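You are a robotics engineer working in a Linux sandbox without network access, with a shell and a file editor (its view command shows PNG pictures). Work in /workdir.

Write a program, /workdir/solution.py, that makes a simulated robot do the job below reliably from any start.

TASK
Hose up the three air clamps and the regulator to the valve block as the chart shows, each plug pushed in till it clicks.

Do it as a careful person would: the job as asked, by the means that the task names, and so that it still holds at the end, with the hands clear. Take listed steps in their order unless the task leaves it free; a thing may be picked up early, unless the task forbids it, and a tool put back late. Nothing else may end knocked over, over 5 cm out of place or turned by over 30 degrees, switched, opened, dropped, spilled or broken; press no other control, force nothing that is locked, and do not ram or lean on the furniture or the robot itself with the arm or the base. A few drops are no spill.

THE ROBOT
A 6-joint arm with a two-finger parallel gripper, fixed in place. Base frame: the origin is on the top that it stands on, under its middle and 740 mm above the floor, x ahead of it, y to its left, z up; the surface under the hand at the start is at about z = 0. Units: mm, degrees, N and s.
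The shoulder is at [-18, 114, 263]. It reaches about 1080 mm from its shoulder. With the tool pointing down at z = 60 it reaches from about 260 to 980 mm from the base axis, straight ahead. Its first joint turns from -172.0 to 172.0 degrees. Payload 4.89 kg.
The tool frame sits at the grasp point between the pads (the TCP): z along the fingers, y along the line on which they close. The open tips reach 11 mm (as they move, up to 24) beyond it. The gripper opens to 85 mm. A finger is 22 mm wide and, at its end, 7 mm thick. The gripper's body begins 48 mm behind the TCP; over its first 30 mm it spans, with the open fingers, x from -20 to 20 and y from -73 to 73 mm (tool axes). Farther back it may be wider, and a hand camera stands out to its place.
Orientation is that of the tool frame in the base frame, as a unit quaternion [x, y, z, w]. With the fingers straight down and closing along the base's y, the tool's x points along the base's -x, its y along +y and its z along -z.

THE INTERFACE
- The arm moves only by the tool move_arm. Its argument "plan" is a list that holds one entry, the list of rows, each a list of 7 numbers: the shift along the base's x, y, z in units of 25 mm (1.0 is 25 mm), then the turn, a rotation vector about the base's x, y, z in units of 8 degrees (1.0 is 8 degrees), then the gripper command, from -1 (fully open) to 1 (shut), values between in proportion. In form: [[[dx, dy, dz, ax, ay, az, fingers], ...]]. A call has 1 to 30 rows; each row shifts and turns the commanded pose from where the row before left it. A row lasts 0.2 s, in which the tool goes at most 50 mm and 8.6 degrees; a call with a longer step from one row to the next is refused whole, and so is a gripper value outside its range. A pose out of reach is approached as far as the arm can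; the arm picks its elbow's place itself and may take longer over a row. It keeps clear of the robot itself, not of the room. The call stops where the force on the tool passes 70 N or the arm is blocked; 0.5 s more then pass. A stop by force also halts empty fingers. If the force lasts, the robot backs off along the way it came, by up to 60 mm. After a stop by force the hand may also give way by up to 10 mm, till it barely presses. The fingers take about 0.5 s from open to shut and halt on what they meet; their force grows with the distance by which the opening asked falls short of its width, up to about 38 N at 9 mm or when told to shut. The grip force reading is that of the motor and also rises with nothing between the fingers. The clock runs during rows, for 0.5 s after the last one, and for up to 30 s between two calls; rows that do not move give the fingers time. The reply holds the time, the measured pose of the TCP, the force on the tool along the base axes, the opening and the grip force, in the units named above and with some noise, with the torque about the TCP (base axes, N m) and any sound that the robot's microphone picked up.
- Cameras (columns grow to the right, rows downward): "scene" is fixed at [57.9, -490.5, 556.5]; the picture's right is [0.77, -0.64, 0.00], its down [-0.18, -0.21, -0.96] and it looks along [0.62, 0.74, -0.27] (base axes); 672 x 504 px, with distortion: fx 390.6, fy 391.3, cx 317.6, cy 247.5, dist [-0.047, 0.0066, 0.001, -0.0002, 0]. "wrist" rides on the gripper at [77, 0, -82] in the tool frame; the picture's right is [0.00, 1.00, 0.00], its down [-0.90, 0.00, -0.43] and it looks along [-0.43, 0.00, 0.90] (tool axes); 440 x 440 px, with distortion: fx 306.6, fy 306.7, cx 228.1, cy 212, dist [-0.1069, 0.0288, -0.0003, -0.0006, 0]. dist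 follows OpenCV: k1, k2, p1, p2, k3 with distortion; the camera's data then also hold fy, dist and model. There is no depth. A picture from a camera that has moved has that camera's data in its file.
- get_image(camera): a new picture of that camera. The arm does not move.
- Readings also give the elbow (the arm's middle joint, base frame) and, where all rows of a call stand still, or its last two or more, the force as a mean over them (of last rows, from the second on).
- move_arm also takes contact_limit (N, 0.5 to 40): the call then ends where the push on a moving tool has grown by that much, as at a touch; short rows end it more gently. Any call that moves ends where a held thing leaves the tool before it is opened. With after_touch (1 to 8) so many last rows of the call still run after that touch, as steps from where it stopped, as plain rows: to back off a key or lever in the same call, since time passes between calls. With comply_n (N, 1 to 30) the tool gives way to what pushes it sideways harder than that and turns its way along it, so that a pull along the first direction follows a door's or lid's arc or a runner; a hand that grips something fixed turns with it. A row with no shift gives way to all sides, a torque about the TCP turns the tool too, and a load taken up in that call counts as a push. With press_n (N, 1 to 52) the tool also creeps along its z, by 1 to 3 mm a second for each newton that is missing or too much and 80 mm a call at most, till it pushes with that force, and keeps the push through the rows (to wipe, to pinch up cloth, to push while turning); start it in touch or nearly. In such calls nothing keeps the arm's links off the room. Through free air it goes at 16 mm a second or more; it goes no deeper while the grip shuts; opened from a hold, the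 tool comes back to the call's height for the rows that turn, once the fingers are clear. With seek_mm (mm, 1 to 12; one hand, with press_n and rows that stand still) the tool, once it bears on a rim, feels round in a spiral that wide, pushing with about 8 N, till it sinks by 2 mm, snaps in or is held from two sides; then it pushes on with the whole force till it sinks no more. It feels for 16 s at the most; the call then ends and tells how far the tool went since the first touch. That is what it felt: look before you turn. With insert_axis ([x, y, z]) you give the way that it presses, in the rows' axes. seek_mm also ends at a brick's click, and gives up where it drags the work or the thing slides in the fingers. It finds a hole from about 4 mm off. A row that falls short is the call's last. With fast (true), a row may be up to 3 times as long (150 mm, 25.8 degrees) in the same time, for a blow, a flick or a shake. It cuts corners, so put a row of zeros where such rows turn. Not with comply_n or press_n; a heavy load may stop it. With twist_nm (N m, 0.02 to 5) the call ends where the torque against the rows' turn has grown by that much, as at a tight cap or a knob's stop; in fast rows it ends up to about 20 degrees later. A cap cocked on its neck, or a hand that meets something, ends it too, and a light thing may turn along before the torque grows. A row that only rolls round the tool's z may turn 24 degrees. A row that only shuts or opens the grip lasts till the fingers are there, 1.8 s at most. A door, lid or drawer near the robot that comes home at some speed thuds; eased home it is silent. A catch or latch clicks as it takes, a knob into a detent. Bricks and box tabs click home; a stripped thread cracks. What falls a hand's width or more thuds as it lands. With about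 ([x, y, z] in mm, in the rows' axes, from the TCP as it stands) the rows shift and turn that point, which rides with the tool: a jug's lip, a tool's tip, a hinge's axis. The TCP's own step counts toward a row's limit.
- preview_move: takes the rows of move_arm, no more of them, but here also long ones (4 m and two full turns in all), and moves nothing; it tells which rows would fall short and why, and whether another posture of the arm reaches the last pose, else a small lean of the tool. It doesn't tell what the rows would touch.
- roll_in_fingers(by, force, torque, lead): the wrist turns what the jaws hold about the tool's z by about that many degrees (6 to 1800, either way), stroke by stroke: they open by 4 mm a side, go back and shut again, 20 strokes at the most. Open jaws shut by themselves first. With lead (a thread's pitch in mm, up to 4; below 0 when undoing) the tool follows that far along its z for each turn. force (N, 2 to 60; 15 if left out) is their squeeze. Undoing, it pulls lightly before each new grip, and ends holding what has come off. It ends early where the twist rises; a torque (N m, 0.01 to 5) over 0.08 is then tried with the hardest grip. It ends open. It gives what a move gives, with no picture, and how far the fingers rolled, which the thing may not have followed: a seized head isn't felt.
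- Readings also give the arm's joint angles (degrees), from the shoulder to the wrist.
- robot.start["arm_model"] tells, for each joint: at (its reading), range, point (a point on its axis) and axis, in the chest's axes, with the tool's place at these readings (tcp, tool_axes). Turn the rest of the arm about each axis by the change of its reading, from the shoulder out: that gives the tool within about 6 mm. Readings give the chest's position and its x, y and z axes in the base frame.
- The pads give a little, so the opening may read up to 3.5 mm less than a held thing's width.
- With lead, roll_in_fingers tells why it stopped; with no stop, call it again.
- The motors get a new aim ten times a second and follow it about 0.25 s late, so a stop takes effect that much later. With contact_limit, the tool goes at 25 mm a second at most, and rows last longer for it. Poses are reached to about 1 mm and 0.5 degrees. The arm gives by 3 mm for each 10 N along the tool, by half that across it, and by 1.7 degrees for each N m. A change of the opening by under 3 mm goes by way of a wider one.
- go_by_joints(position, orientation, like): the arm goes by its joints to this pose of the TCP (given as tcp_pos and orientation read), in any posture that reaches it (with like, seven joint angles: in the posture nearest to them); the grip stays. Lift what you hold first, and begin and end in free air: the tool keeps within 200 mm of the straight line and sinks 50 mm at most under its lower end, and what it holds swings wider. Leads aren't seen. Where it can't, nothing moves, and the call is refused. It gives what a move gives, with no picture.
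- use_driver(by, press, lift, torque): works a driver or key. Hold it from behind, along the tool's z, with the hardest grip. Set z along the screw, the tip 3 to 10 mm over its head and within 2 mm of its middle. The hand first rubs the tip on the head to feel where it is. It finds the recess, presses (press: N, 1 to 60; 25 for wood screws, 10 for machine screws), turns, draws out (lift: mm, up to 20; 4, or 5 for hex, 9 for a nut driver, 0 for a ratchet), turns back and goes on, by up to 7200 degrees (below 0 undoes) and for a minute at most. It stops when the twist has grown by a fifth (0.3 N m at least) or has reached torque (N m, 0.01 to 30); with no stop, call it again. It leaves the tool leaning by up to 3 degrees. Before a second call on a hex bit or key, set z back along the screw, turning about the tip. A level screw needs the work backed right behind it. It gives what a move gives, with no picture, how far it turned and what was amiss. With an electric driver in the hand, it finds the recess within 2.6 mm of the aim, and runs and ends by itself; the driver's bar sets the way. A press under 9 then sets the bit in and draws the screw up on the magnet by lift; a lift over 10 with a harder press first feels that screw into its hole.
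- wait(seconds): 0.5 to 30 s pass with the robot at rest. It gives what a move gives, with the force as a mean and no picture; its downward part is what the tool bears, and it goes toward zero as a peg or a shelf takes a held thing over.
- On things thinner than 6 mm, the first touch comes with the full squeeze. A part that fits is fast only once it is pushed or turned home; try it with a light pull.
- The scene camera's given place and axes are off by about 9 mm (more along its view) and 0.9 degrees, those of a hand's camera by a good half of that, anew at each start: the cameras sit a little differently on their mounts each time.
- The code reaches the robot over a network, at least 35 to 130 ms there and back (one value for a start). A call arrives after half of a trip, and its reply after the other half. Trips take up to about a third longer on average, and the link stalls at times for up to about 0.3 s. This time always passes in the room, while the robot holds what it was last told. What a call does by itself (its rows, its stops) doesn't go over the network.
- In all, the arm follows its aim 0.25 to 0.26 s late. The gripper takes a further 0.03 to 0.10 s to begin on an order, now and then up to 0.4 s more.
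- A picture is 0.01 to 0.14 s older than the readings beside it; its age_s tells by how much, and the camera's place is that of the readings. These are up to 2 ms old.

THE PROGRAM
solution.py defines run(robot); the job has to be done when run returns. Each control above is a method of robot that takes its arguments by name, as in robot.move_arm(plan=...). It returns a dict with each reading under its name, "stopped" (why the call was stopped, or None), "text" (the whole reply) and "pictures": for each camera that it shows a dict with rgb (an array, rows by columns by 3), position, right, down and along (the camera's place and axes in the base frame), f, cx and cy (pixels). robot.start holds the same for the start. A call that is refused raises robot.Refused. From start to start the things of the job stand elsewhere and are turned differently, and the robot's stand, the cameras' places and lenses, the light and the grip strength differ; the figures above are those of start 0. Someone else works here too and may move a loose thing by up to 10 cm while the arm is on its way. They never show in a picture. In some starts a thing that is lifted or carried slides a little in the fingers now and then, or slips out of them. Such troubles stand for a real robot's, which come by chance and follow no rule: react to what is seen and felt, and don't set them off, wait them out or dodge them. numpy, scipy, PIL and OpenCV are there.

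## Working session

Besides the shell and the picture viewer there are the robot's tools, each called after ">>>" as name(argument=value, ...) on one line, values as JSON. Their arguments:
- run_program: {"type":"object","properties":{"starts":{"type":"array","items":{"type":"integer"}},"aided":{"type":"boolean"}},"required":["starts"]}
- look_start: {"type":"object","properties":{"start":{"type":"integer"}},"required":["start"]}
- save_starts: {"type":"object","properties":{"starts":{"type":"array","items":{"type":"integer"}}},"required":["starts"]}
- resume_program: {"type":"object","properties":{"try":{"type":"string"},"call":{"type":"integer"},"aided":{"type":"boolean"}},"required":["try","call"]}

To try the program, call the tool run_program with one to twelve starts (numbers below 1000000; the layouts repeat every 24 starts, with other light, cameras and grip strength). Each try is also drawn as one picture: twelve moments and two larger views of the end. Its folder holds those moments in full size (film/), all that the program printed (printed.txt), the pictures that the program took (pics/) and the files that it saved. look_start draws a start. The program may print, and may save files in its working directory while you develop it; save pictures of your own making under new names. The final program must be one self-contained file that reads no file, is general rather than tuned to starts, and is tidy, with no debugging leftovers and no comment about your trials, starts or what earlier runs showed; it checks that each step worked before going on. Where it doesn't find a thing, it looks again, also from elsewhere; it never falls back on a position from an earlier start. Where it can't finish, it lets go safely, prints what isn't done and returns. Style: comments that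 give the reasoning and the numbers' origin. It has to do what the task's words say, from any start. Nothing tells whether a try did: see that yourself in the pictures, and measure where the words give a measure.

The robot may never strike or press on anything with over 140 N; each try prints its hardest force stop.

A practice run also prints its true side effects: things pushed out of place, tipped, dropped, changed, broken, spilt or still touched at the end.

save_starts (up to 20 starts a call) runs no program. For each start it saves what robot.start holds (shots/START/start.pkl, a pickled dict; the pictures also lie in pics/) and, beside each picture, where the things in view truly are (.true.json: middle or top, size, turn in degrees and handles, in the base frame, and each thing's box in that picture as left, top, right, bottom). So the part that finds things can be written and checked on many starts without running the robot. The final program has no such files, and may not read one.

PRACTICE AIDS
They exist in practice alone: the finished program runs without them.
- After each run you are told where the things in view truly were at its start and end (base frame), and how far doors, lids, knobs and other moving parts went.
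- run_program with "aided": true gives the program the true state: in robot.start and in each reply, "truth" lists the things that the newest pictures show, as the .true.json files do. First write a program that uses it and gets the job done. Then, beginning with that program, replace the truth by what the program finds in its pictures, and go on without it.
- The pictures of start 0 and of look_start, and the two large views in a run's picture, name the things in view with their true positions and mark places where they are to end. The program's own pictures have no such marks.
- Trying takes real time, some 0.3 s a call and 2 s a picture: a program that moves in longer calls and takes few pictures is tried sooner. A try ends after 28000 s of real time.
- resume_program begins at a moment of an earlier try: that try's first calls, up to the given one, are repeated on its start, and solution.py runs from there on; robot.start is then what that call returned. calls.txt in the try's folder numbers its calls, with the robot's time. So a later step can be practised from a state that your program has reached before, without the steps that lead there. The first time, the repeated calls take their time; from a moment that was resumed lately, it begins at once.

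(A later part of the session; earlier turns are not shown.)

>>> run_program(starts=[552,553,554,555,556,557,558,559,560,561,562,563])

```text
start 552: the program ran to its end; ended at 1437 s after 800 calls; force stops 0; side effects: none; picture: runs/041_start552/film.png
truly, at the start (base frame, mm): red air hose middle [437.0, 128.0, 4.0]; red hose plug middle [318.0, 179.0, 8.0], turned 56.0 degrees; red hose plug middle [344.0, 218.0, 8.0], turned 56.0 degrees; blue air hose middle [408.0, 267.0, 4.0]; blue hose plug middle [279.0, 277.0, 8.0], turned 75.0 degrees; blue hose plug middle [292.0, 323.0, 8.0], turned 75.0 degrees; yellow air hose middle [425.0, 596.0, 17.0]; yellow hose plug middle [382.0, 477.0, 10.0], turned -16.0 degrees; yellow hose plug middle [357.0, 493.0, 10.0], turned -39.0 degrees; blue air hose middle [402.0, 470.0, 4.0]; blue hose plug middle [286.0, 528.0, 8.0], turned 54.0 degrees; blue hose plug middle [314.0, 563.0, 8.0], turned 54.0 degrees; yellow air hose middle [404.0, 667.0, 4.0]; yellow hose plug middle [286.0, 619.0, 8.0], turned 101.0 degrees; yellow hose plug middle [274.0, 664.0, 8.0], turned 101.0 degrees; blue air hose middle [468.0, 678.0, 10.0]
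truly, at the end (base frame, mm): red air hose middle [338.0, 349.0, 40.0]; red hose plug middle [219.0, 255.0, 50.0], turned 90.0 degrees; red hose plug middle [219.0, 442.0, 50.0], turned 90.0 degrees; blue air hose middle [335.0, 445.0, 39.0]; blue hose plug middle [219.0, 337.0, 50.0], turned 91.0 degrees; blue hose plug middle [219.0, 550.0, 50.0], turned 89.0 degrees; yellow air hose middle [334.0, 482.0, 38.0]; yellow hose plug middle [219.0, 586.0, 50.0], turned -91.0 degrees; yellow hose plug middle [219.0, 373.0, 50.0], turned -88.0 degrees; blue air hose middle [329.0, 604.0, 35.0]; blue hose plug middle [219.0, 478.0, 50.0], turned 91.0 degrees; blue hose plug middle [219.0, 726.0, 50.0], turned 89.0 degrees; yellow air hose middle [329.0, 638.0, 34.0]; yellow hose plug middle [219.0, 514.0, 50.0], turned 91.0 degrees; yellow hose plug middle [219.0, 762.0, 50.0], turned 89.0 degrees; blue air hose middle [335.0, 721.0, 35.0]
All 7 hoses are connected as the chart shows, and every plug has clicked.

start 553: the program ran to its end; ended at 1458 s after 806 calls; force stops 0; side effects: none; picture: runs/041_start553/film.png
truly, at the start (base frame, mm): red air hose middle [263.0, -391.0, 4.0]; red hose plug middle [226.0, -267.0, 8.0], turned 6.0 degrees; red hose plug middle [272.0, -262.0, 8.0], turned 6.0 degrees; blue air hose middle [408.0, -379.0, 6.0]; blue hose plug middle [340.0, -271.0, 8.0], turned 22.0 degrees; blue hose plug middle [362.0, -260.0, 8.0], turned 30.0 degrees; yellow air hose middle [449.0, -351.0, 6.0]; yellow hose plug middle [448.0, -223.0, 8.0], turned -9.0 degrees; yellow hose plug middle [491.0, -229.0, 8.0], turned -9.0 degrees; blue air hose middle [572.0, -294.0, 4.0]; blue hose plug middle [544.0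, -169.0, 8.0], turned 2.0 degrees; blue hose plug middle [591.0, -166.0, 8.0], turned 2.0 degrees; yellow air hose middle [635.0, -332.0, 6.0]; yellow hose plug middle [634.0, -202.0, 8.0], turned -8.0 degrees; yellow hose plug middle [659.0, -211.0, 8.0], turned 2.0 degrees; blue air hose middle [701.0, -300.0, 6.0]
truly, at the end (base frame, mm): red air hose middle [352.0, -238.0, 43.0]; red hose plug middle [255.0, -119.0, 50.0], turned 0.0 degrees; red hose plug middle [442.0, -119.0, 50.0], turned 1.0 degrees; blue air hose middle [449.0, -236.0, 46.0]; blue hose plug middle [337.0, -119.0, 50.0], turned 0.0 degrees; blue hose plug middle [549.0, -120.0, 50.0], turned -1.0 degrees; yellow air hose middle [506.0, -199.0, 45.0]; yellow hose plug middle [374.0, -120.0, 50.0], turned 2.0 degrees; yellow hose plug middle [586.0, -119.0, 50.0], turned 0.0 degrees; blue air hose middle [602.0, -227.0, 28.0]; blue hose plug middle [478.0, -119.0, 50.0], turned 1.0 degrees; blue hose plug middle [726.0, -120.0, 50.0], turned -1.0 degrees; yellow air hose middle [633.0, -224.0, 25.0]; yellow hose plug middle [514.0, -120.0, 50.0], turned 1.0 degrees; yellow hose plug middle [763.0, -120.0, 50.0], turned -1.0 degrees; blue air hose middle [723.0, -234.0, 27.0]
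All 7 hoses are connected as the chart shows, and every plug has clicked.

start 554: the program ran to its end; ended at 1255 s after 720 calls; force stops 0; side effects: none; picture: runs/041_start554/film.png
truly, at the start (base frame, mm): red air hose middle [233.0, -376.0, 10.0]; red hose plug middle [266.0, -254.0, 8.0], turned 168.0 degrees; red hose plug middle [315.0, -282.0, 8.0], turned 136.0 degrees; blue air hose middle [306.0, -338.0, 4.0]; blue hose plug middle [324.0, -210.0, 8.0], turned -20.0 degrees; blue hose plug middle [370.0, -225.0, 8.0], turned -18.0 degrees; yellow air hose middle [492.0, -368.0, 4.0]; yellow hose plug middle [446.0, -247.0, 8.0], turned 10.0 degrees; yellow hose plug middle [492.0, -239.0, 8.0], turned 10.0 degrees; blue air hose middle [579.0, -325.0, 4.0]; blue hose plug middle [548.0, -200.0, 8.0], turned 4.0 degrees; blue hose plug middle [595.0, -196.0, 8.0], turned 3.0 degrees; yellow air hose middle [654.0, -358.0, 4.0]; yellow hose plug middle [636.0, -228.0, 8.0], turned -3.0 degrees; yellow hose plug middle [684.0, -233.0, 8.0], turned -2.0 degrees; blue air hose middle [838.0, -344.0, 4.0]
truly, at the end (base frame, mm): red air hose middle [348.0, -238.0, 43.0]; red hose plug middle [442.0, -119.0, 50.0], turned 180.0 degrees; red hose plug middle [255.0, -119.0, 50.0], turned -180.0 degrees; blue air hose middle [444.0, -235.0, 38.0]; blue hose plug middle [337.0, -119.0, 50.0], turned 1.0 degrees; blue hose plug middle [550.0, -119.0, 50.0], turned -1.0 degrees; yellow air hose middle [480.0, -234.0, 35.0]; yellow hose plug middle [373.0, -119.0, 50.0], turned 1.0 degrees; yellow hose plug middle [586.0, -119.0, 50.0], turned -1.0 degrees; blue air hose middle [602.0, -228.0, 32.0]; blue hose plug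 middle [478.0, -119.0, 50.0], turned 1.0 degrees; blue hose plug middle [727.0, -119.0, 50.0], turned -1.0 degrees; yellow air hose middle [637.0, -229.0, 33.0]; yellow hose plug middle [514.0, -119.0, 50.0], turned 1.0 degrees; yellow hose plug middle [762.0, -120.0, 50.0], turned -2.0 degrees; blue air hose middle [724.0, -236.0, 34.0]
All 7 hoses are connected as the chart shows, and every plug has clicked.

start 555: the program ran to its end; ended at 1266 s after 690 calls; force stops 0; side effects: none; picture: runs/041_start555/film.png
truly, at the start (base frame, mm): red air hose middle [385.0, 217.0, 4.0]; red hose plug middle [258.0, 191.0, 8.0], turned 91.0 degrees; red hose plug middle [258.0, 238.0, 8.0], turned 91.0 degrees; blue air hose middle [393.0, 390.0, 20.0]; blue hose plug middle [289.0, 316.0, 9.0], turned 107.0 degrees; blue hose plug middle [275.0, 344.0, 8.0], turned 116.0 degrees; yellow air hose middle [400.0, 426.0, 12.0]; yellow hose plug middle [275.0, 434.0, 9.0], turned -87.0 degrees; yellow hose plug middle [279.0, 457.0, 10.0], turned -111.0 degrees; blue air hose middle [388.0, 542.0, 4.0]; blue hose plug middle [267.0, 499.0, 8.0], turned 99.0 degrees; blue hose plug middle [259.0, 545.0, 8.0], turned 99.0 degrees; yellow air hose middle [453.0, 672.0, 8.0]; yellow hose plug middle [333.0, 623.0, 8.0], turned 103.0 degrees; yellow hose plug middle [328.0, 656.0, 8.0], turned 108.0 degrees; blue air hose middle [436.0, 683.0, 7.0]
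truly, at the end (base frame, mm): red air hose middle [339.0, 350.0, 42.0]; red hose plug middle [219.0, 255.0, 50.0], turned 90.0 degrees; red hose plug middle [219.0, 442.0, 50.0], turned 90.0 degrees; blue air hose middle [335.0, 445.0, 37.0]; blue hose plug middle [219.0, 337.0, 50.0], turned 91.0 degrees; blue hose plug middle [219.0, 550.0, 50.0], turned 89.0 degrees; yellow air hose middle [334.0, 479.0, 37.0]; yellow hose plug middle [219.0, 586.0, 50.0], turned -91.0 degrees; yellow hose plug middle [219.0, 373.0, 50.0], turned -89.0 degrees; blue air hose middle [328.0, 602.0, 32.0]; blue hose plug middle [219.0, 478.0, 50.0], turned 91.0 degrees; blue hose plug middle [219.0, 726.0, 50.0], turned 89.0 degrees; yellow air hose middle [328.0, 638.0, 31.0]; yellow hose plug middle [219.0, 514.0, 50.0], turned 91.0 degrees; yellow hose plug middle [219.0, 762.0, 50.0], turned 89.0 degrees; blue air hose middle [336.0, 724.0, 40.0]
All 7 hoses are connected as the chart shows, and every plug has clicked.

start 556: the program ran to its end; ended at 1173 s after 665 calls; force stops 0; side effects: none; picture: runs/041_start556/film.png
truly, at the start (base frame, mm): red air hose middle [523.0, 272.0, 6.0]; red hose plug middle [418.0, 179.0, 8.0], turned 120.0 degrees; red hose plug middle [388.0, 310.0, 8.0], turned 87.0 degrees; blue air hose middle [409.0, 307.0, 4.0]; blue hose plug middle [279.0, 293.0, 8.0], turned 86.0 degrees; blue hose plug middle [288.0, 341.0, 8.0], turned 88.0 degrees; yellow air hose middle [386.0, 435.0, 4.0]; yellow hose plug middle [257.0, 442.0, 8.0], turned 76.0 degrees; yellow hose plug middle [268.0, 488.0, 8.0], turned 76.0 degrees; blue air hose middle [407.0, 642.0, 6.0]; blue hose plug middle [312.0, 555.0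, 8.0], turned 123.0 degrees; blue hose plug middle [292.0, 586.0, 8.0], turned 125.0 degrees; yellow air hose middle [419.0, 690.0, 6.0]; yellow hose plug middle [292.0, 668.0, 8.0], turned 90.0 degrees; yellow hose plug middle [292.0, 708.0, 8.0], turned 92.0 degrees; blue air hose middle [391.0, 804.0, 4.0]
truly, at the end (base frame, mm): red air hose middle [337.0, 350.0, 37.0]; red hose plug middle [218.0, 255.0, 50.0], turned 91.0 degrees; red hose plug middle [218.0, 442.0, 50.0], turned 90.0 degrees; blue air hose middle [333.0, 445.0, 36.0]; blue hose plug middle [218.0, 337.0, 50.0], turned 91.0 degrees; blue hose plug middle [218.0, 550.0, 50.0], turned 90.0 degrees; yellow air hose middle [333.0, 481.0, 33.0]; yellow hose plug middle [218.0, 374.0, 50.0], turned 91.0 degrees; yellow hose plug middle [218.0, 586.0, 50.0], turned 89.0 degrees; blue air hose middle [325.0, 603.0, 27.0]; blue hose plug middle [218.0, 478.0, 50.0], turned 91.0 degrees; blue hose plug middle [218.0, 727.0, 50.0], turned 89.0 degrees; yellow air hose middle [327.0, 637.0, 32.0]; yellow hose plug middle [218.0, 515.0, 50.0], turned 91.0 degrees; yellow hose plug middle [218.0, 763.0, 50.0], turned 88.0 degrees; blue air hose middle [334.0, 725.0, 35.0]
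All 7 hoses are connected as the chart shows, and every plug has clicked.

start 557: the program ran to its end; ended at 1081 s after 625 calls; force stops 0; side effects: none; picture: runs/041_start557/film.png
truly, at the start (base frame, mm): red air hose middle [372.0, 135.0, 4.0]; red hose plug middle [248.0, 171.0, 8.0], turned 64.0 degrees; red hose plug middle [269.0, 213.0, 8.0], turned 64.0 degrees; blue air hose middle [423.0, 344.0, 4.0]; blue hose plug middle [300.0, 302.0, 8.0], turned 98.0 degrees; blue hose plug middle [294.0, 349.0, 8.0], turned 98.0 degrees; yellow air hose middle [458.0, 438.0, 4.0]; yellow hose plug middle [329.0, 447.0, 8.0], turned 75.0 degrees; yellow hose plug middle [341.0, 493.0, 8.0], turned 75.0 degrees; blue air hose middle [387.0, 542.0, 4.0]; blue hose plug middle [262.0, 511.0, 8.0], turned 93.0 degrees; blue hose plug middle [259.0, 558.0, 8.0], turned 93.0 degrees; yellow air hose middle [417.0, 631.0, 4.0]; yellow hose plug middle [289.0, 644.0, 8.0], turned 74.0 degrees; yellow hose plug middle [302.0, 689.0, 8.0], turned 74.0 degrees; blue air hose middle [401.0, 748.0, 4.0]
truly, at the end (base frame, mm): red air hose middle [338.0, 348.0, 37.0]; red hose plug middle [219.0, 255.0, 50.0], turned 91.0 degrees; red hose plug middle [219.0, 442.0, 50.0], turned 89.0 degrees; blue air hose middle [334.0, 445.0, 35.0]; blue hose plug middle [219.0, 337.0, 50.0], turned 91.0 degrees; blue hose plug middle [219.0, 550.0, 50.0], turned 90.0 degrees; yellow air hose middle [333.0, 481.0, 31.0]; yellow hose plug middle [219.0, 373.0, 50.0], turned 91.0 degrees; yellow hose plug middle [219.0, 586.0, 50.0], turned 90.0 degrees; blue air hose middle [328.0, 602.0, 31.0]; blue hose plug middle [219.0, 478.0, 50.0],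 turned 91.0 degrees; blue hose plug middle [219.0, 727.0, 50.0], turned 89.0 degrees; yellow air hose middle [327.0, 634.0, 27.0]; yellow hose plug middle [220.0, 514.0, 50.0], turned 91.0 degrees; yellow hose plug middle [220.0, 762.0, 50.0], turned 88.0 degrees; blue air hose middle [336.0, 724.0, 36.0]
All 7 hoses are connected as the chart shows, and every plug has clicked.

start 558: the program ran to its end; ended at 1162 s after 644 calls; force stops 0; side effects: none; picture: runs/041_start558/film.png
truly, at the start (base frame, mm): red air hose middle [195.0, -299.0, 4.0]; red hose plug middle [158.0, -176.0, 8.0], turned 6.0 degrees; red hose plug middle [204.0, -171.0, 8.0], turned 6.0 degrees; blue air hose middle [334.0, -353.0, 4.0]; blue hose plug middle [334.0, -224.0, 8.0], turned -10.0 degrees; blue hose plug middle [380.0, -232.0, 8.0], turned -10.0 degrees; yellow air hose middle [471.0, -336.0, 4.0]; yellow hose plug middle [430.0, -214.0, 8.0], turned 8.0 degrees; yellow hose plug middle [476.0, -207.0, 8.0], turned 8.0 degrees; blue air hose middle [591.0, -310.0, 7.0]; blue hose plug middle [540.0, -190.0, 8.0], turned 14.0 degrees; blue hose plug middle [584.0, -183.0, 8.0], turned 14.0 degrees; yellow air hose middle [654.0, -344.0, 6.0]; yellow hose plug middle [654.0, -217.0, 8.0], turned -12.0 degrees; yellow hose plug middle [703.0, -223.0, 8.0], turned -12.0 degrees; blue air hose middle [796.0, -364.0, 4.0]
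truly, at the end (base frame, mm): red air hose middle [349.0, -238.0, 38.0]; red hose plug middle [255.0, -119.0, 50.0], turned 0.0 degrees; red hose plug middle [442.0, -119.0, 50.0], turned 0.0 degrees; blue air hose middle [445.0, -235.0, 36.0]; blue hose plug middle [337.0, -119.0, 50.0], turned 1.0 degrees; blue hose plug middle [550.0, -119.0, 50.0], turned 0.0 degrees; yellow air hose middle [480.0, -234.0, 32.0]; yellow hose plug middle [373.0, -119.0, 50.0], turned 0.0 degrees; yellow hose plug middle [586.0, -119.0, 50.0], turned -1.0 degrees; blue air hose middle [602.0, -228.0, 33.0]; blue hose plug middle [478.0, -119.0, 50.0], turned 1.0 degrees; yellow air hose middle [639.0, -228.0, 31.0]; yellow hose plug middle [514.0, -119.0, 50.0], turned 1.0 degrees; blue air hose middle [724.0, -236.0, 36.0]; blue hose plug middle [622.0, -119.0, 50.0], turned 1.0 degrees; yellow air hose middle [760.0, -236.0, 38.0]
All 7 hoses are connected as the chart shows, and every plug has clicked.

start 559: the program ran to its end; ended at 1333 s after 722 calls; force stops 0; side effects: none; picture: runs/041_start559/film.png
truly, at the start (base frame, mm): red air hose middle [490.0, 213.0, 4.0]; red hose plug middle [362.0, 200.0, 8.0], turned 85.0 degrees; red hose plug middle [366.0, 247.0, 8.0], turned 85.0 degrees; blue air hose middle [392.0, 314.0, 4.0]; blue hose plug middle [263.0, 306.0, 8.0], turned 83.0 degrees; blue hose plug middle [269.0, 353.0, 8.0], turned 83.0 degrees; yellow air hose middle [417.0, 427.0, 4.0]; yellow hose plug middle [288.0, 421.0, 8.0], turned 82.0 degrees; yellow hose plug middle [295.0, 468.0, 8.0], turned 82.0 degrees; blue air hose middle [414.0, 487.0, 7.0]; blue hose plug middle [291.0, 495.0, 9.0], turned -87.0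 degrees; blue hose plug middle [298.0, 536.0, 8.0], turned -118.0 degrees; yellow air hose middle [408.0, 594.0, 4.0]; yellow hose plug middle [284.0, 624.0, 8.0], turned 66.0 degrees; yellow hose plug middle [296.0, 660.0, 8.0], turned 68.0 degrees; blue air hose middle [440.0, 759.0, 7.0]
truly, at the end (base frame, mm): red air hose middle [338.0, 349.0, 40.0]; red hose plug middle [219.0, 255.0, 50.0], turned 90.0 degrees; red hose plug middle [219.0, 442.0, 50.0], turned 90.0 degrees; blue air hose middle [335.0, 445.0, 39.0]; blue hose plug middle [219.0, 337.0, 50.0], turned 91.0 degrees; blue hose plug middle [219.0, 550.0, 50.0], turned 90.0 degrees; yellow air hose middle [333.0, 483.0, 34.0]; yellow hose plug middle [219.0, 373.0, 50.0], turned 91.0 degrees; yellow hose plug middle [219.0, 586.0, 50.0], turned 89.0 degrees; blue air hose middle [328.0, 602.0, 35.0]; blue hose plug middle [219.0, 726.0, 50.0], turned -91.0 degrees; blue hose plug middle [219.0, 478.0, 50.0], turned -89.0 degrees; yellow air hose middle [328.0, 638.0, 30.0]; yellow hose plug middle [219.0, 514.0, 50.0], turned 91.0 degrees; yellow hose plug middle [219.0, 762.0, 50.0], turned 89.0 degrees; blue air hose middle [336.0, 732.0, 39.0]
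All 7 hoses are connected as the chart shows, and every plug has clicked.

start 560: the program ran to its end; ended at 1485 s after 827 calls; force stops 0; side effects: none; picture: runs/041_start560/film.png
truly, at the start (base frame, mm): red air hose middle [459.0, 193.0, 4.0]; red hose plug middle [336.0, 153.0, 8.0], turned 98.0 degrees; red hose plug middle [330.0, 199.0, 8.0], turned 98.0 degrees; blue air hose middle [393.0, 350.0, 5.0]; blue hose plug middle [300.0, 260.0, 8.0], turned 123.0 degrees; blue hose plug middle [274.0, 300.0, 8.0], turned 122.0 degrees; yellow air hose middle [432.0, 345.0, 13.0]; yellow hose plug middle [307.0, 357.0, 8.0], turned -92.0 degrees; yellow hose plug middle [315.0, 391.0, 8.0], turned -114.0 degrees; blue air hose middle [393.0, 445.0, 6.0]; blue hose plug middle [270.0, 483.0, 8.0], turned 63.0 degrees; blue hose plug middle [289.0, 521.0, 8.0], turned 64.0 degrees; yellow air hose middle [461.0, 553.0, 4.0]; yellow hose plug middle [332.0, 566.0, 8.0], turned 74.0 degrees; yellow hose plug middle [345.0, 611.0, 8.0], turned 74.0 degrees; blue air hose middle [394.0, 690.0, 4.0]
truly, at the end (base frame, mm): red air hose middle [337.0, 299.0, 38.0]; red hose plug middle [218.0, 205.0, 50.0], turned 91.0 degrees; red hose plug middle [218.0, 392.0, 50.0], turned 90.0 degrees; blue air hose middle [333.0, 396.0, 38.0]; blue hose plug middle [218.0, 287.0, 50.0], turned 91.0 degrees; blue hose plug middle [218.0, 500.0, 50.0], turned 90.0 degrees; yellow air hose middle [331.0, 431.0, 34.0]; yellow hose plug middle [218.0, 536.0, 50.0], turned -91.0 degrees; yellow hose plug middle [218.0, 323.0, 50.0], turned -89.0 degrees; blue air hose middle [327.0, 552.0, 33.0]; blue hose plug middle [218.0, 428.0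, 50.0], turned 91.0 degrees; yellow air hose middle [327.0, 588.0, 34.0]; yellow hose plug middle [218.0, 465.0, 50.0], turned 91.0 degrees; blue air hose middle [334.0, 674.0, 36.0]; blue hose plug middle [218.0, 572.0, 50.0], turned 91.0 degrees; yellow air hose middle [334.0, 710.0, 38.0]
All 7 hoses are connected as the chart shows, and every plug has clicked.

start 561: the program ran to its end; ended at 1008 s after 581 calls; force stops 0; side effects: none; picture: runs/041_start561/film.png
truly, at the start (base frame, mm): red air hose middle [326.0, 105.0, 4.0]; red hose plug middle [197.0, 116.0, 8.0], turned 75.0 degrees; red hose plug middle [209.0, 161.0, 8.0], turned 75.0 degrees; blue air hose middle [366.0, 202.0, 4.0]; blue hose plug middle [243.0, 242.0, 8.0], turned 61.0 degrees; blue hose plug middle [266.0, 283.0, 8.0], turned 61.0 degrees; yellow air hose middle [351.0, 388.0, 4.0]; yellow hose plug middle [233.0, 336.0, 8.0], turned 103.0 degrees; yellow hose plug middle [222.0, 382.0, 8.0], turned 103.0 degrees; blue air hose middle [388.0, 491.0, 4.0]; blue hose plug middle [259.0, 483.0, 8.0], turned 83.0 degrees; blue hose plug middle [264.0, 530.0, 8.0], turned 83.0 degrees; yellow air hose middle [366.0, 598.0, 4.0]; yellow hose plug middle [240.0, 572.0, 8.0], turned 91.0 degrees; yellow hose plug middle [239.0, 619.0, 8.0], turned 91.0 degrees; blue air hose middle [412.0, 687.0, 4.0]
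truly, at the end (base frame, mm): red air hose middle [288.0, 299.0, 39.0]; red hose plug middle [169.0, 205.0, 50.0], turned 90.0 degrees; red hose plug middle [169.0, 392.0, 50.0], turned 90.0 degrees; blue air hose middle [285.0, 394.0, 37.0]; blue hose plug middle [169.0, 287.0, 50.0], turned 91.0 degrees; blue hose plug middle [170.0, 500.0, 50.0], turned 89.0 degrees; yellow air hose middle [284.0, 431.0, 35.0]; yellow hose plug middle [169.0, 324.0, 50.0], turned 92.0 degrees; yellow hose plug middle [169.0, 536.0, 50.0], turned 89.0 degrees; blue air hose middle [278.0, 553.0, 32.0]; blue hose plug middle [169.0, 428.0, 50.0], turned 91.0 degrees; blue hose plug middle [169.0, 677.0, 50.0], turned 90.0 degrees; yellow air hose middle [279.0, 588.0, 34.0]; yellow hose plug middle [169.0, 464.0, 50.0], turned 91.0 degrees; yellow hose plug middle [169.0, 713.0, 50.0], turned 89.0 degrees; blue air hose middle [285.0, 669.0, 34.0]
All 7 hoses are connected as the chart shows, and every plug has clicked.

start 562: the program ran to its end; ended at 1191 s after 683 calls; force stops 0; side effects: none; picture: runs/041_start562/film.png
truly, at the start (base frame, mm): red air hose middle [228.0, -313.0, 4.0]; red hose plug middle [224.0, -184.0, 8.0], turned -9.0 degrees; red hose plug middle [270.0, -191.0, 8.0], turned -9.0 degrees; blue air hose middle [302.0, -301.0, 4.0]; blue hose plug middle [320.0, -173.0, 8.0], turned -19.0 degrees; blue hose plug middle [365.0, -188.0, 8.0], turned -19.0 degrees; yellow air hose middle [441.0, -288.0, 4.0]; yellow hose plug middle [435.0, -159.0, 8.0], turned -8.0 degrees; yellow hose plug middle [481.0, -165.0, 8.0], turned -8.0 degrees; blue air hose middle [547.0, -253.0, 6.0]; blue hose plug middle [531.0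, -125.0, 8.0], turned -2.0 degrees; blue hose plug middle [561.0, -128.0, 8.0], turned 3.0 degrees; yellow air hose middle [602.0, -250.0, 6.0]; yellow hose plug middle [615.0, -122.0, 8.0], turned -17.0 degrees; yellow hose plug middle [656.0, -132.0, 8.0], turned -15.0 degrees; blue air hose middle [727.0, -308.0, 4.0]
truly, at the end (base frame, mm): red air hose middle [350.0, -188.0, 38.0]; red hose plug middle [255.0, -69.0, 50.0], turned 1.0 degrees; red hose plug middle [442.0, -69.0, 50.0], turned 0.0 degrees; blue air hose middle [445.0, -184.0, 37.0]; blue hose plug middle [337.0, -69.0, 50.0], turned 1.0 degrees; blue hose plug middle [550.0, -69.0, 50.0], turned -1.0 degrees; yellow air hose middle [481.0, -184.0, 34.0]; yellow hose plug middle [373.0, -69.0, 50.0], turned 1.0 degrees; yellow hose plug middle [586.0, -69.0, 50.0], turned -1.0 degrees; blue air hose middle [602.0, -177.0, 29.0]; blue hose plug middle [478.0, -69.0, 50.0], turned 1.0 degrees; blue hose plug middle [727.0, -69.0, 50.0], turned -1.0 degrees; yellow air hose middle [638.0, -178.0, 33.0]; yellow hose plug middle [514.0, -69.0, 50.0], turned 1.0 degrees; yellow hose plug middle [763.0, -69.0, 50.0], turned -1.0 degrees; blue air hose middle [724.0, -186.0, 37.0]
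All 7 hoses are connected as the chart shows, and every plug has clicked.

start 563: the program ran to its end; ended at 1857 s after 1090 calls; force stops 0; side effects: none; picture: runs/041_start563/film.png
truly, at the start (base frame, mm): red air hose middle [281.0, -301.0, 9.0]; red hose plug middle [169.0, -236.0, 8.0], turned 50.0 degrees; red hose plug middle [192.0, -211.0, 8.0], turned 54.0 degrees; blue air hose middle [307.0, -291.0, 6.0]; blue hose plug middle [264.0, -175.0, 9.0], turned -153.0 degrees; blue hose plug middle [292.0, -165.0, 8.0], turned -178.0 degrees; yellow air hose middle [442.0, -293.0, 4.0]; yellow hose plug middle [411.0, -167.0, 8.0], turned 4.0 degrees; yellow hose plug middle [458.0, -164.0, 8.0], turned 3.0 degrees; blue air hose middle [529.0, -277.0, 4.0]; blue hose plug middle [546.0, -148.0, 8.0], turned -18.0 degrees; blue hose plug middle [590.0, -164.0, 8.0], turned -18.0 degrees; yellow air hose middle [646.0, -268.0, 4.0]; yellow hose plug middle [645.0, -139.0, 8.0], turned -10.0 degrees; yellow hose plug middle [692.0, -148.0, 8.0], turned -10.0 degrees; blue air hose middle [826.0, -269.0, 14.0]
truly, at the end (base frame, mm): red air hose middle [436.0, -290.0, 31.0]; red hose plug middle [426.0, -445.0, -105.0], turned 80.0 degrees; red hose plug middle [442.0, -70.0, 50.0], turned 110.0 degrees; blue air hose middle [443.0, -185.0, 44.0]; blue hose plug middle [550.0, -69.0, 50.0], turned 179.0 degrees; blue hose plug middle [337.0, -69.0, 50.0], turned -179.0 degrees; yellow air hose middle [485.0, -176.0, 40.0]; yellow hose plug middle [373.0, -69.0, 50.0], turned 0.0 degrees; yellow hose plug middle [586.0, -69.0, 50.0], turned -1.0 degrees; blue air hose middle [603.0, -177.0, 28.0]; blue hose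 plug middle [478.0, -69.0, 50.0], turned 1.0 degrees; blue hose plug middle [727.0, -69.0, 50.0], turned -1.0 degrees; yellow air hose middle [638.0, -178.0, 35.0]; yellow hose plug middle [514.0, -69.0, 50.0], turned 1.0 degrees; yellow hose plug middle [763.0, -70.0, 50.0], turned -1.0 degrees; blue air hose middle [715.0, -183.0, 33.0]
Not done: REGULATOR OUT to P
```

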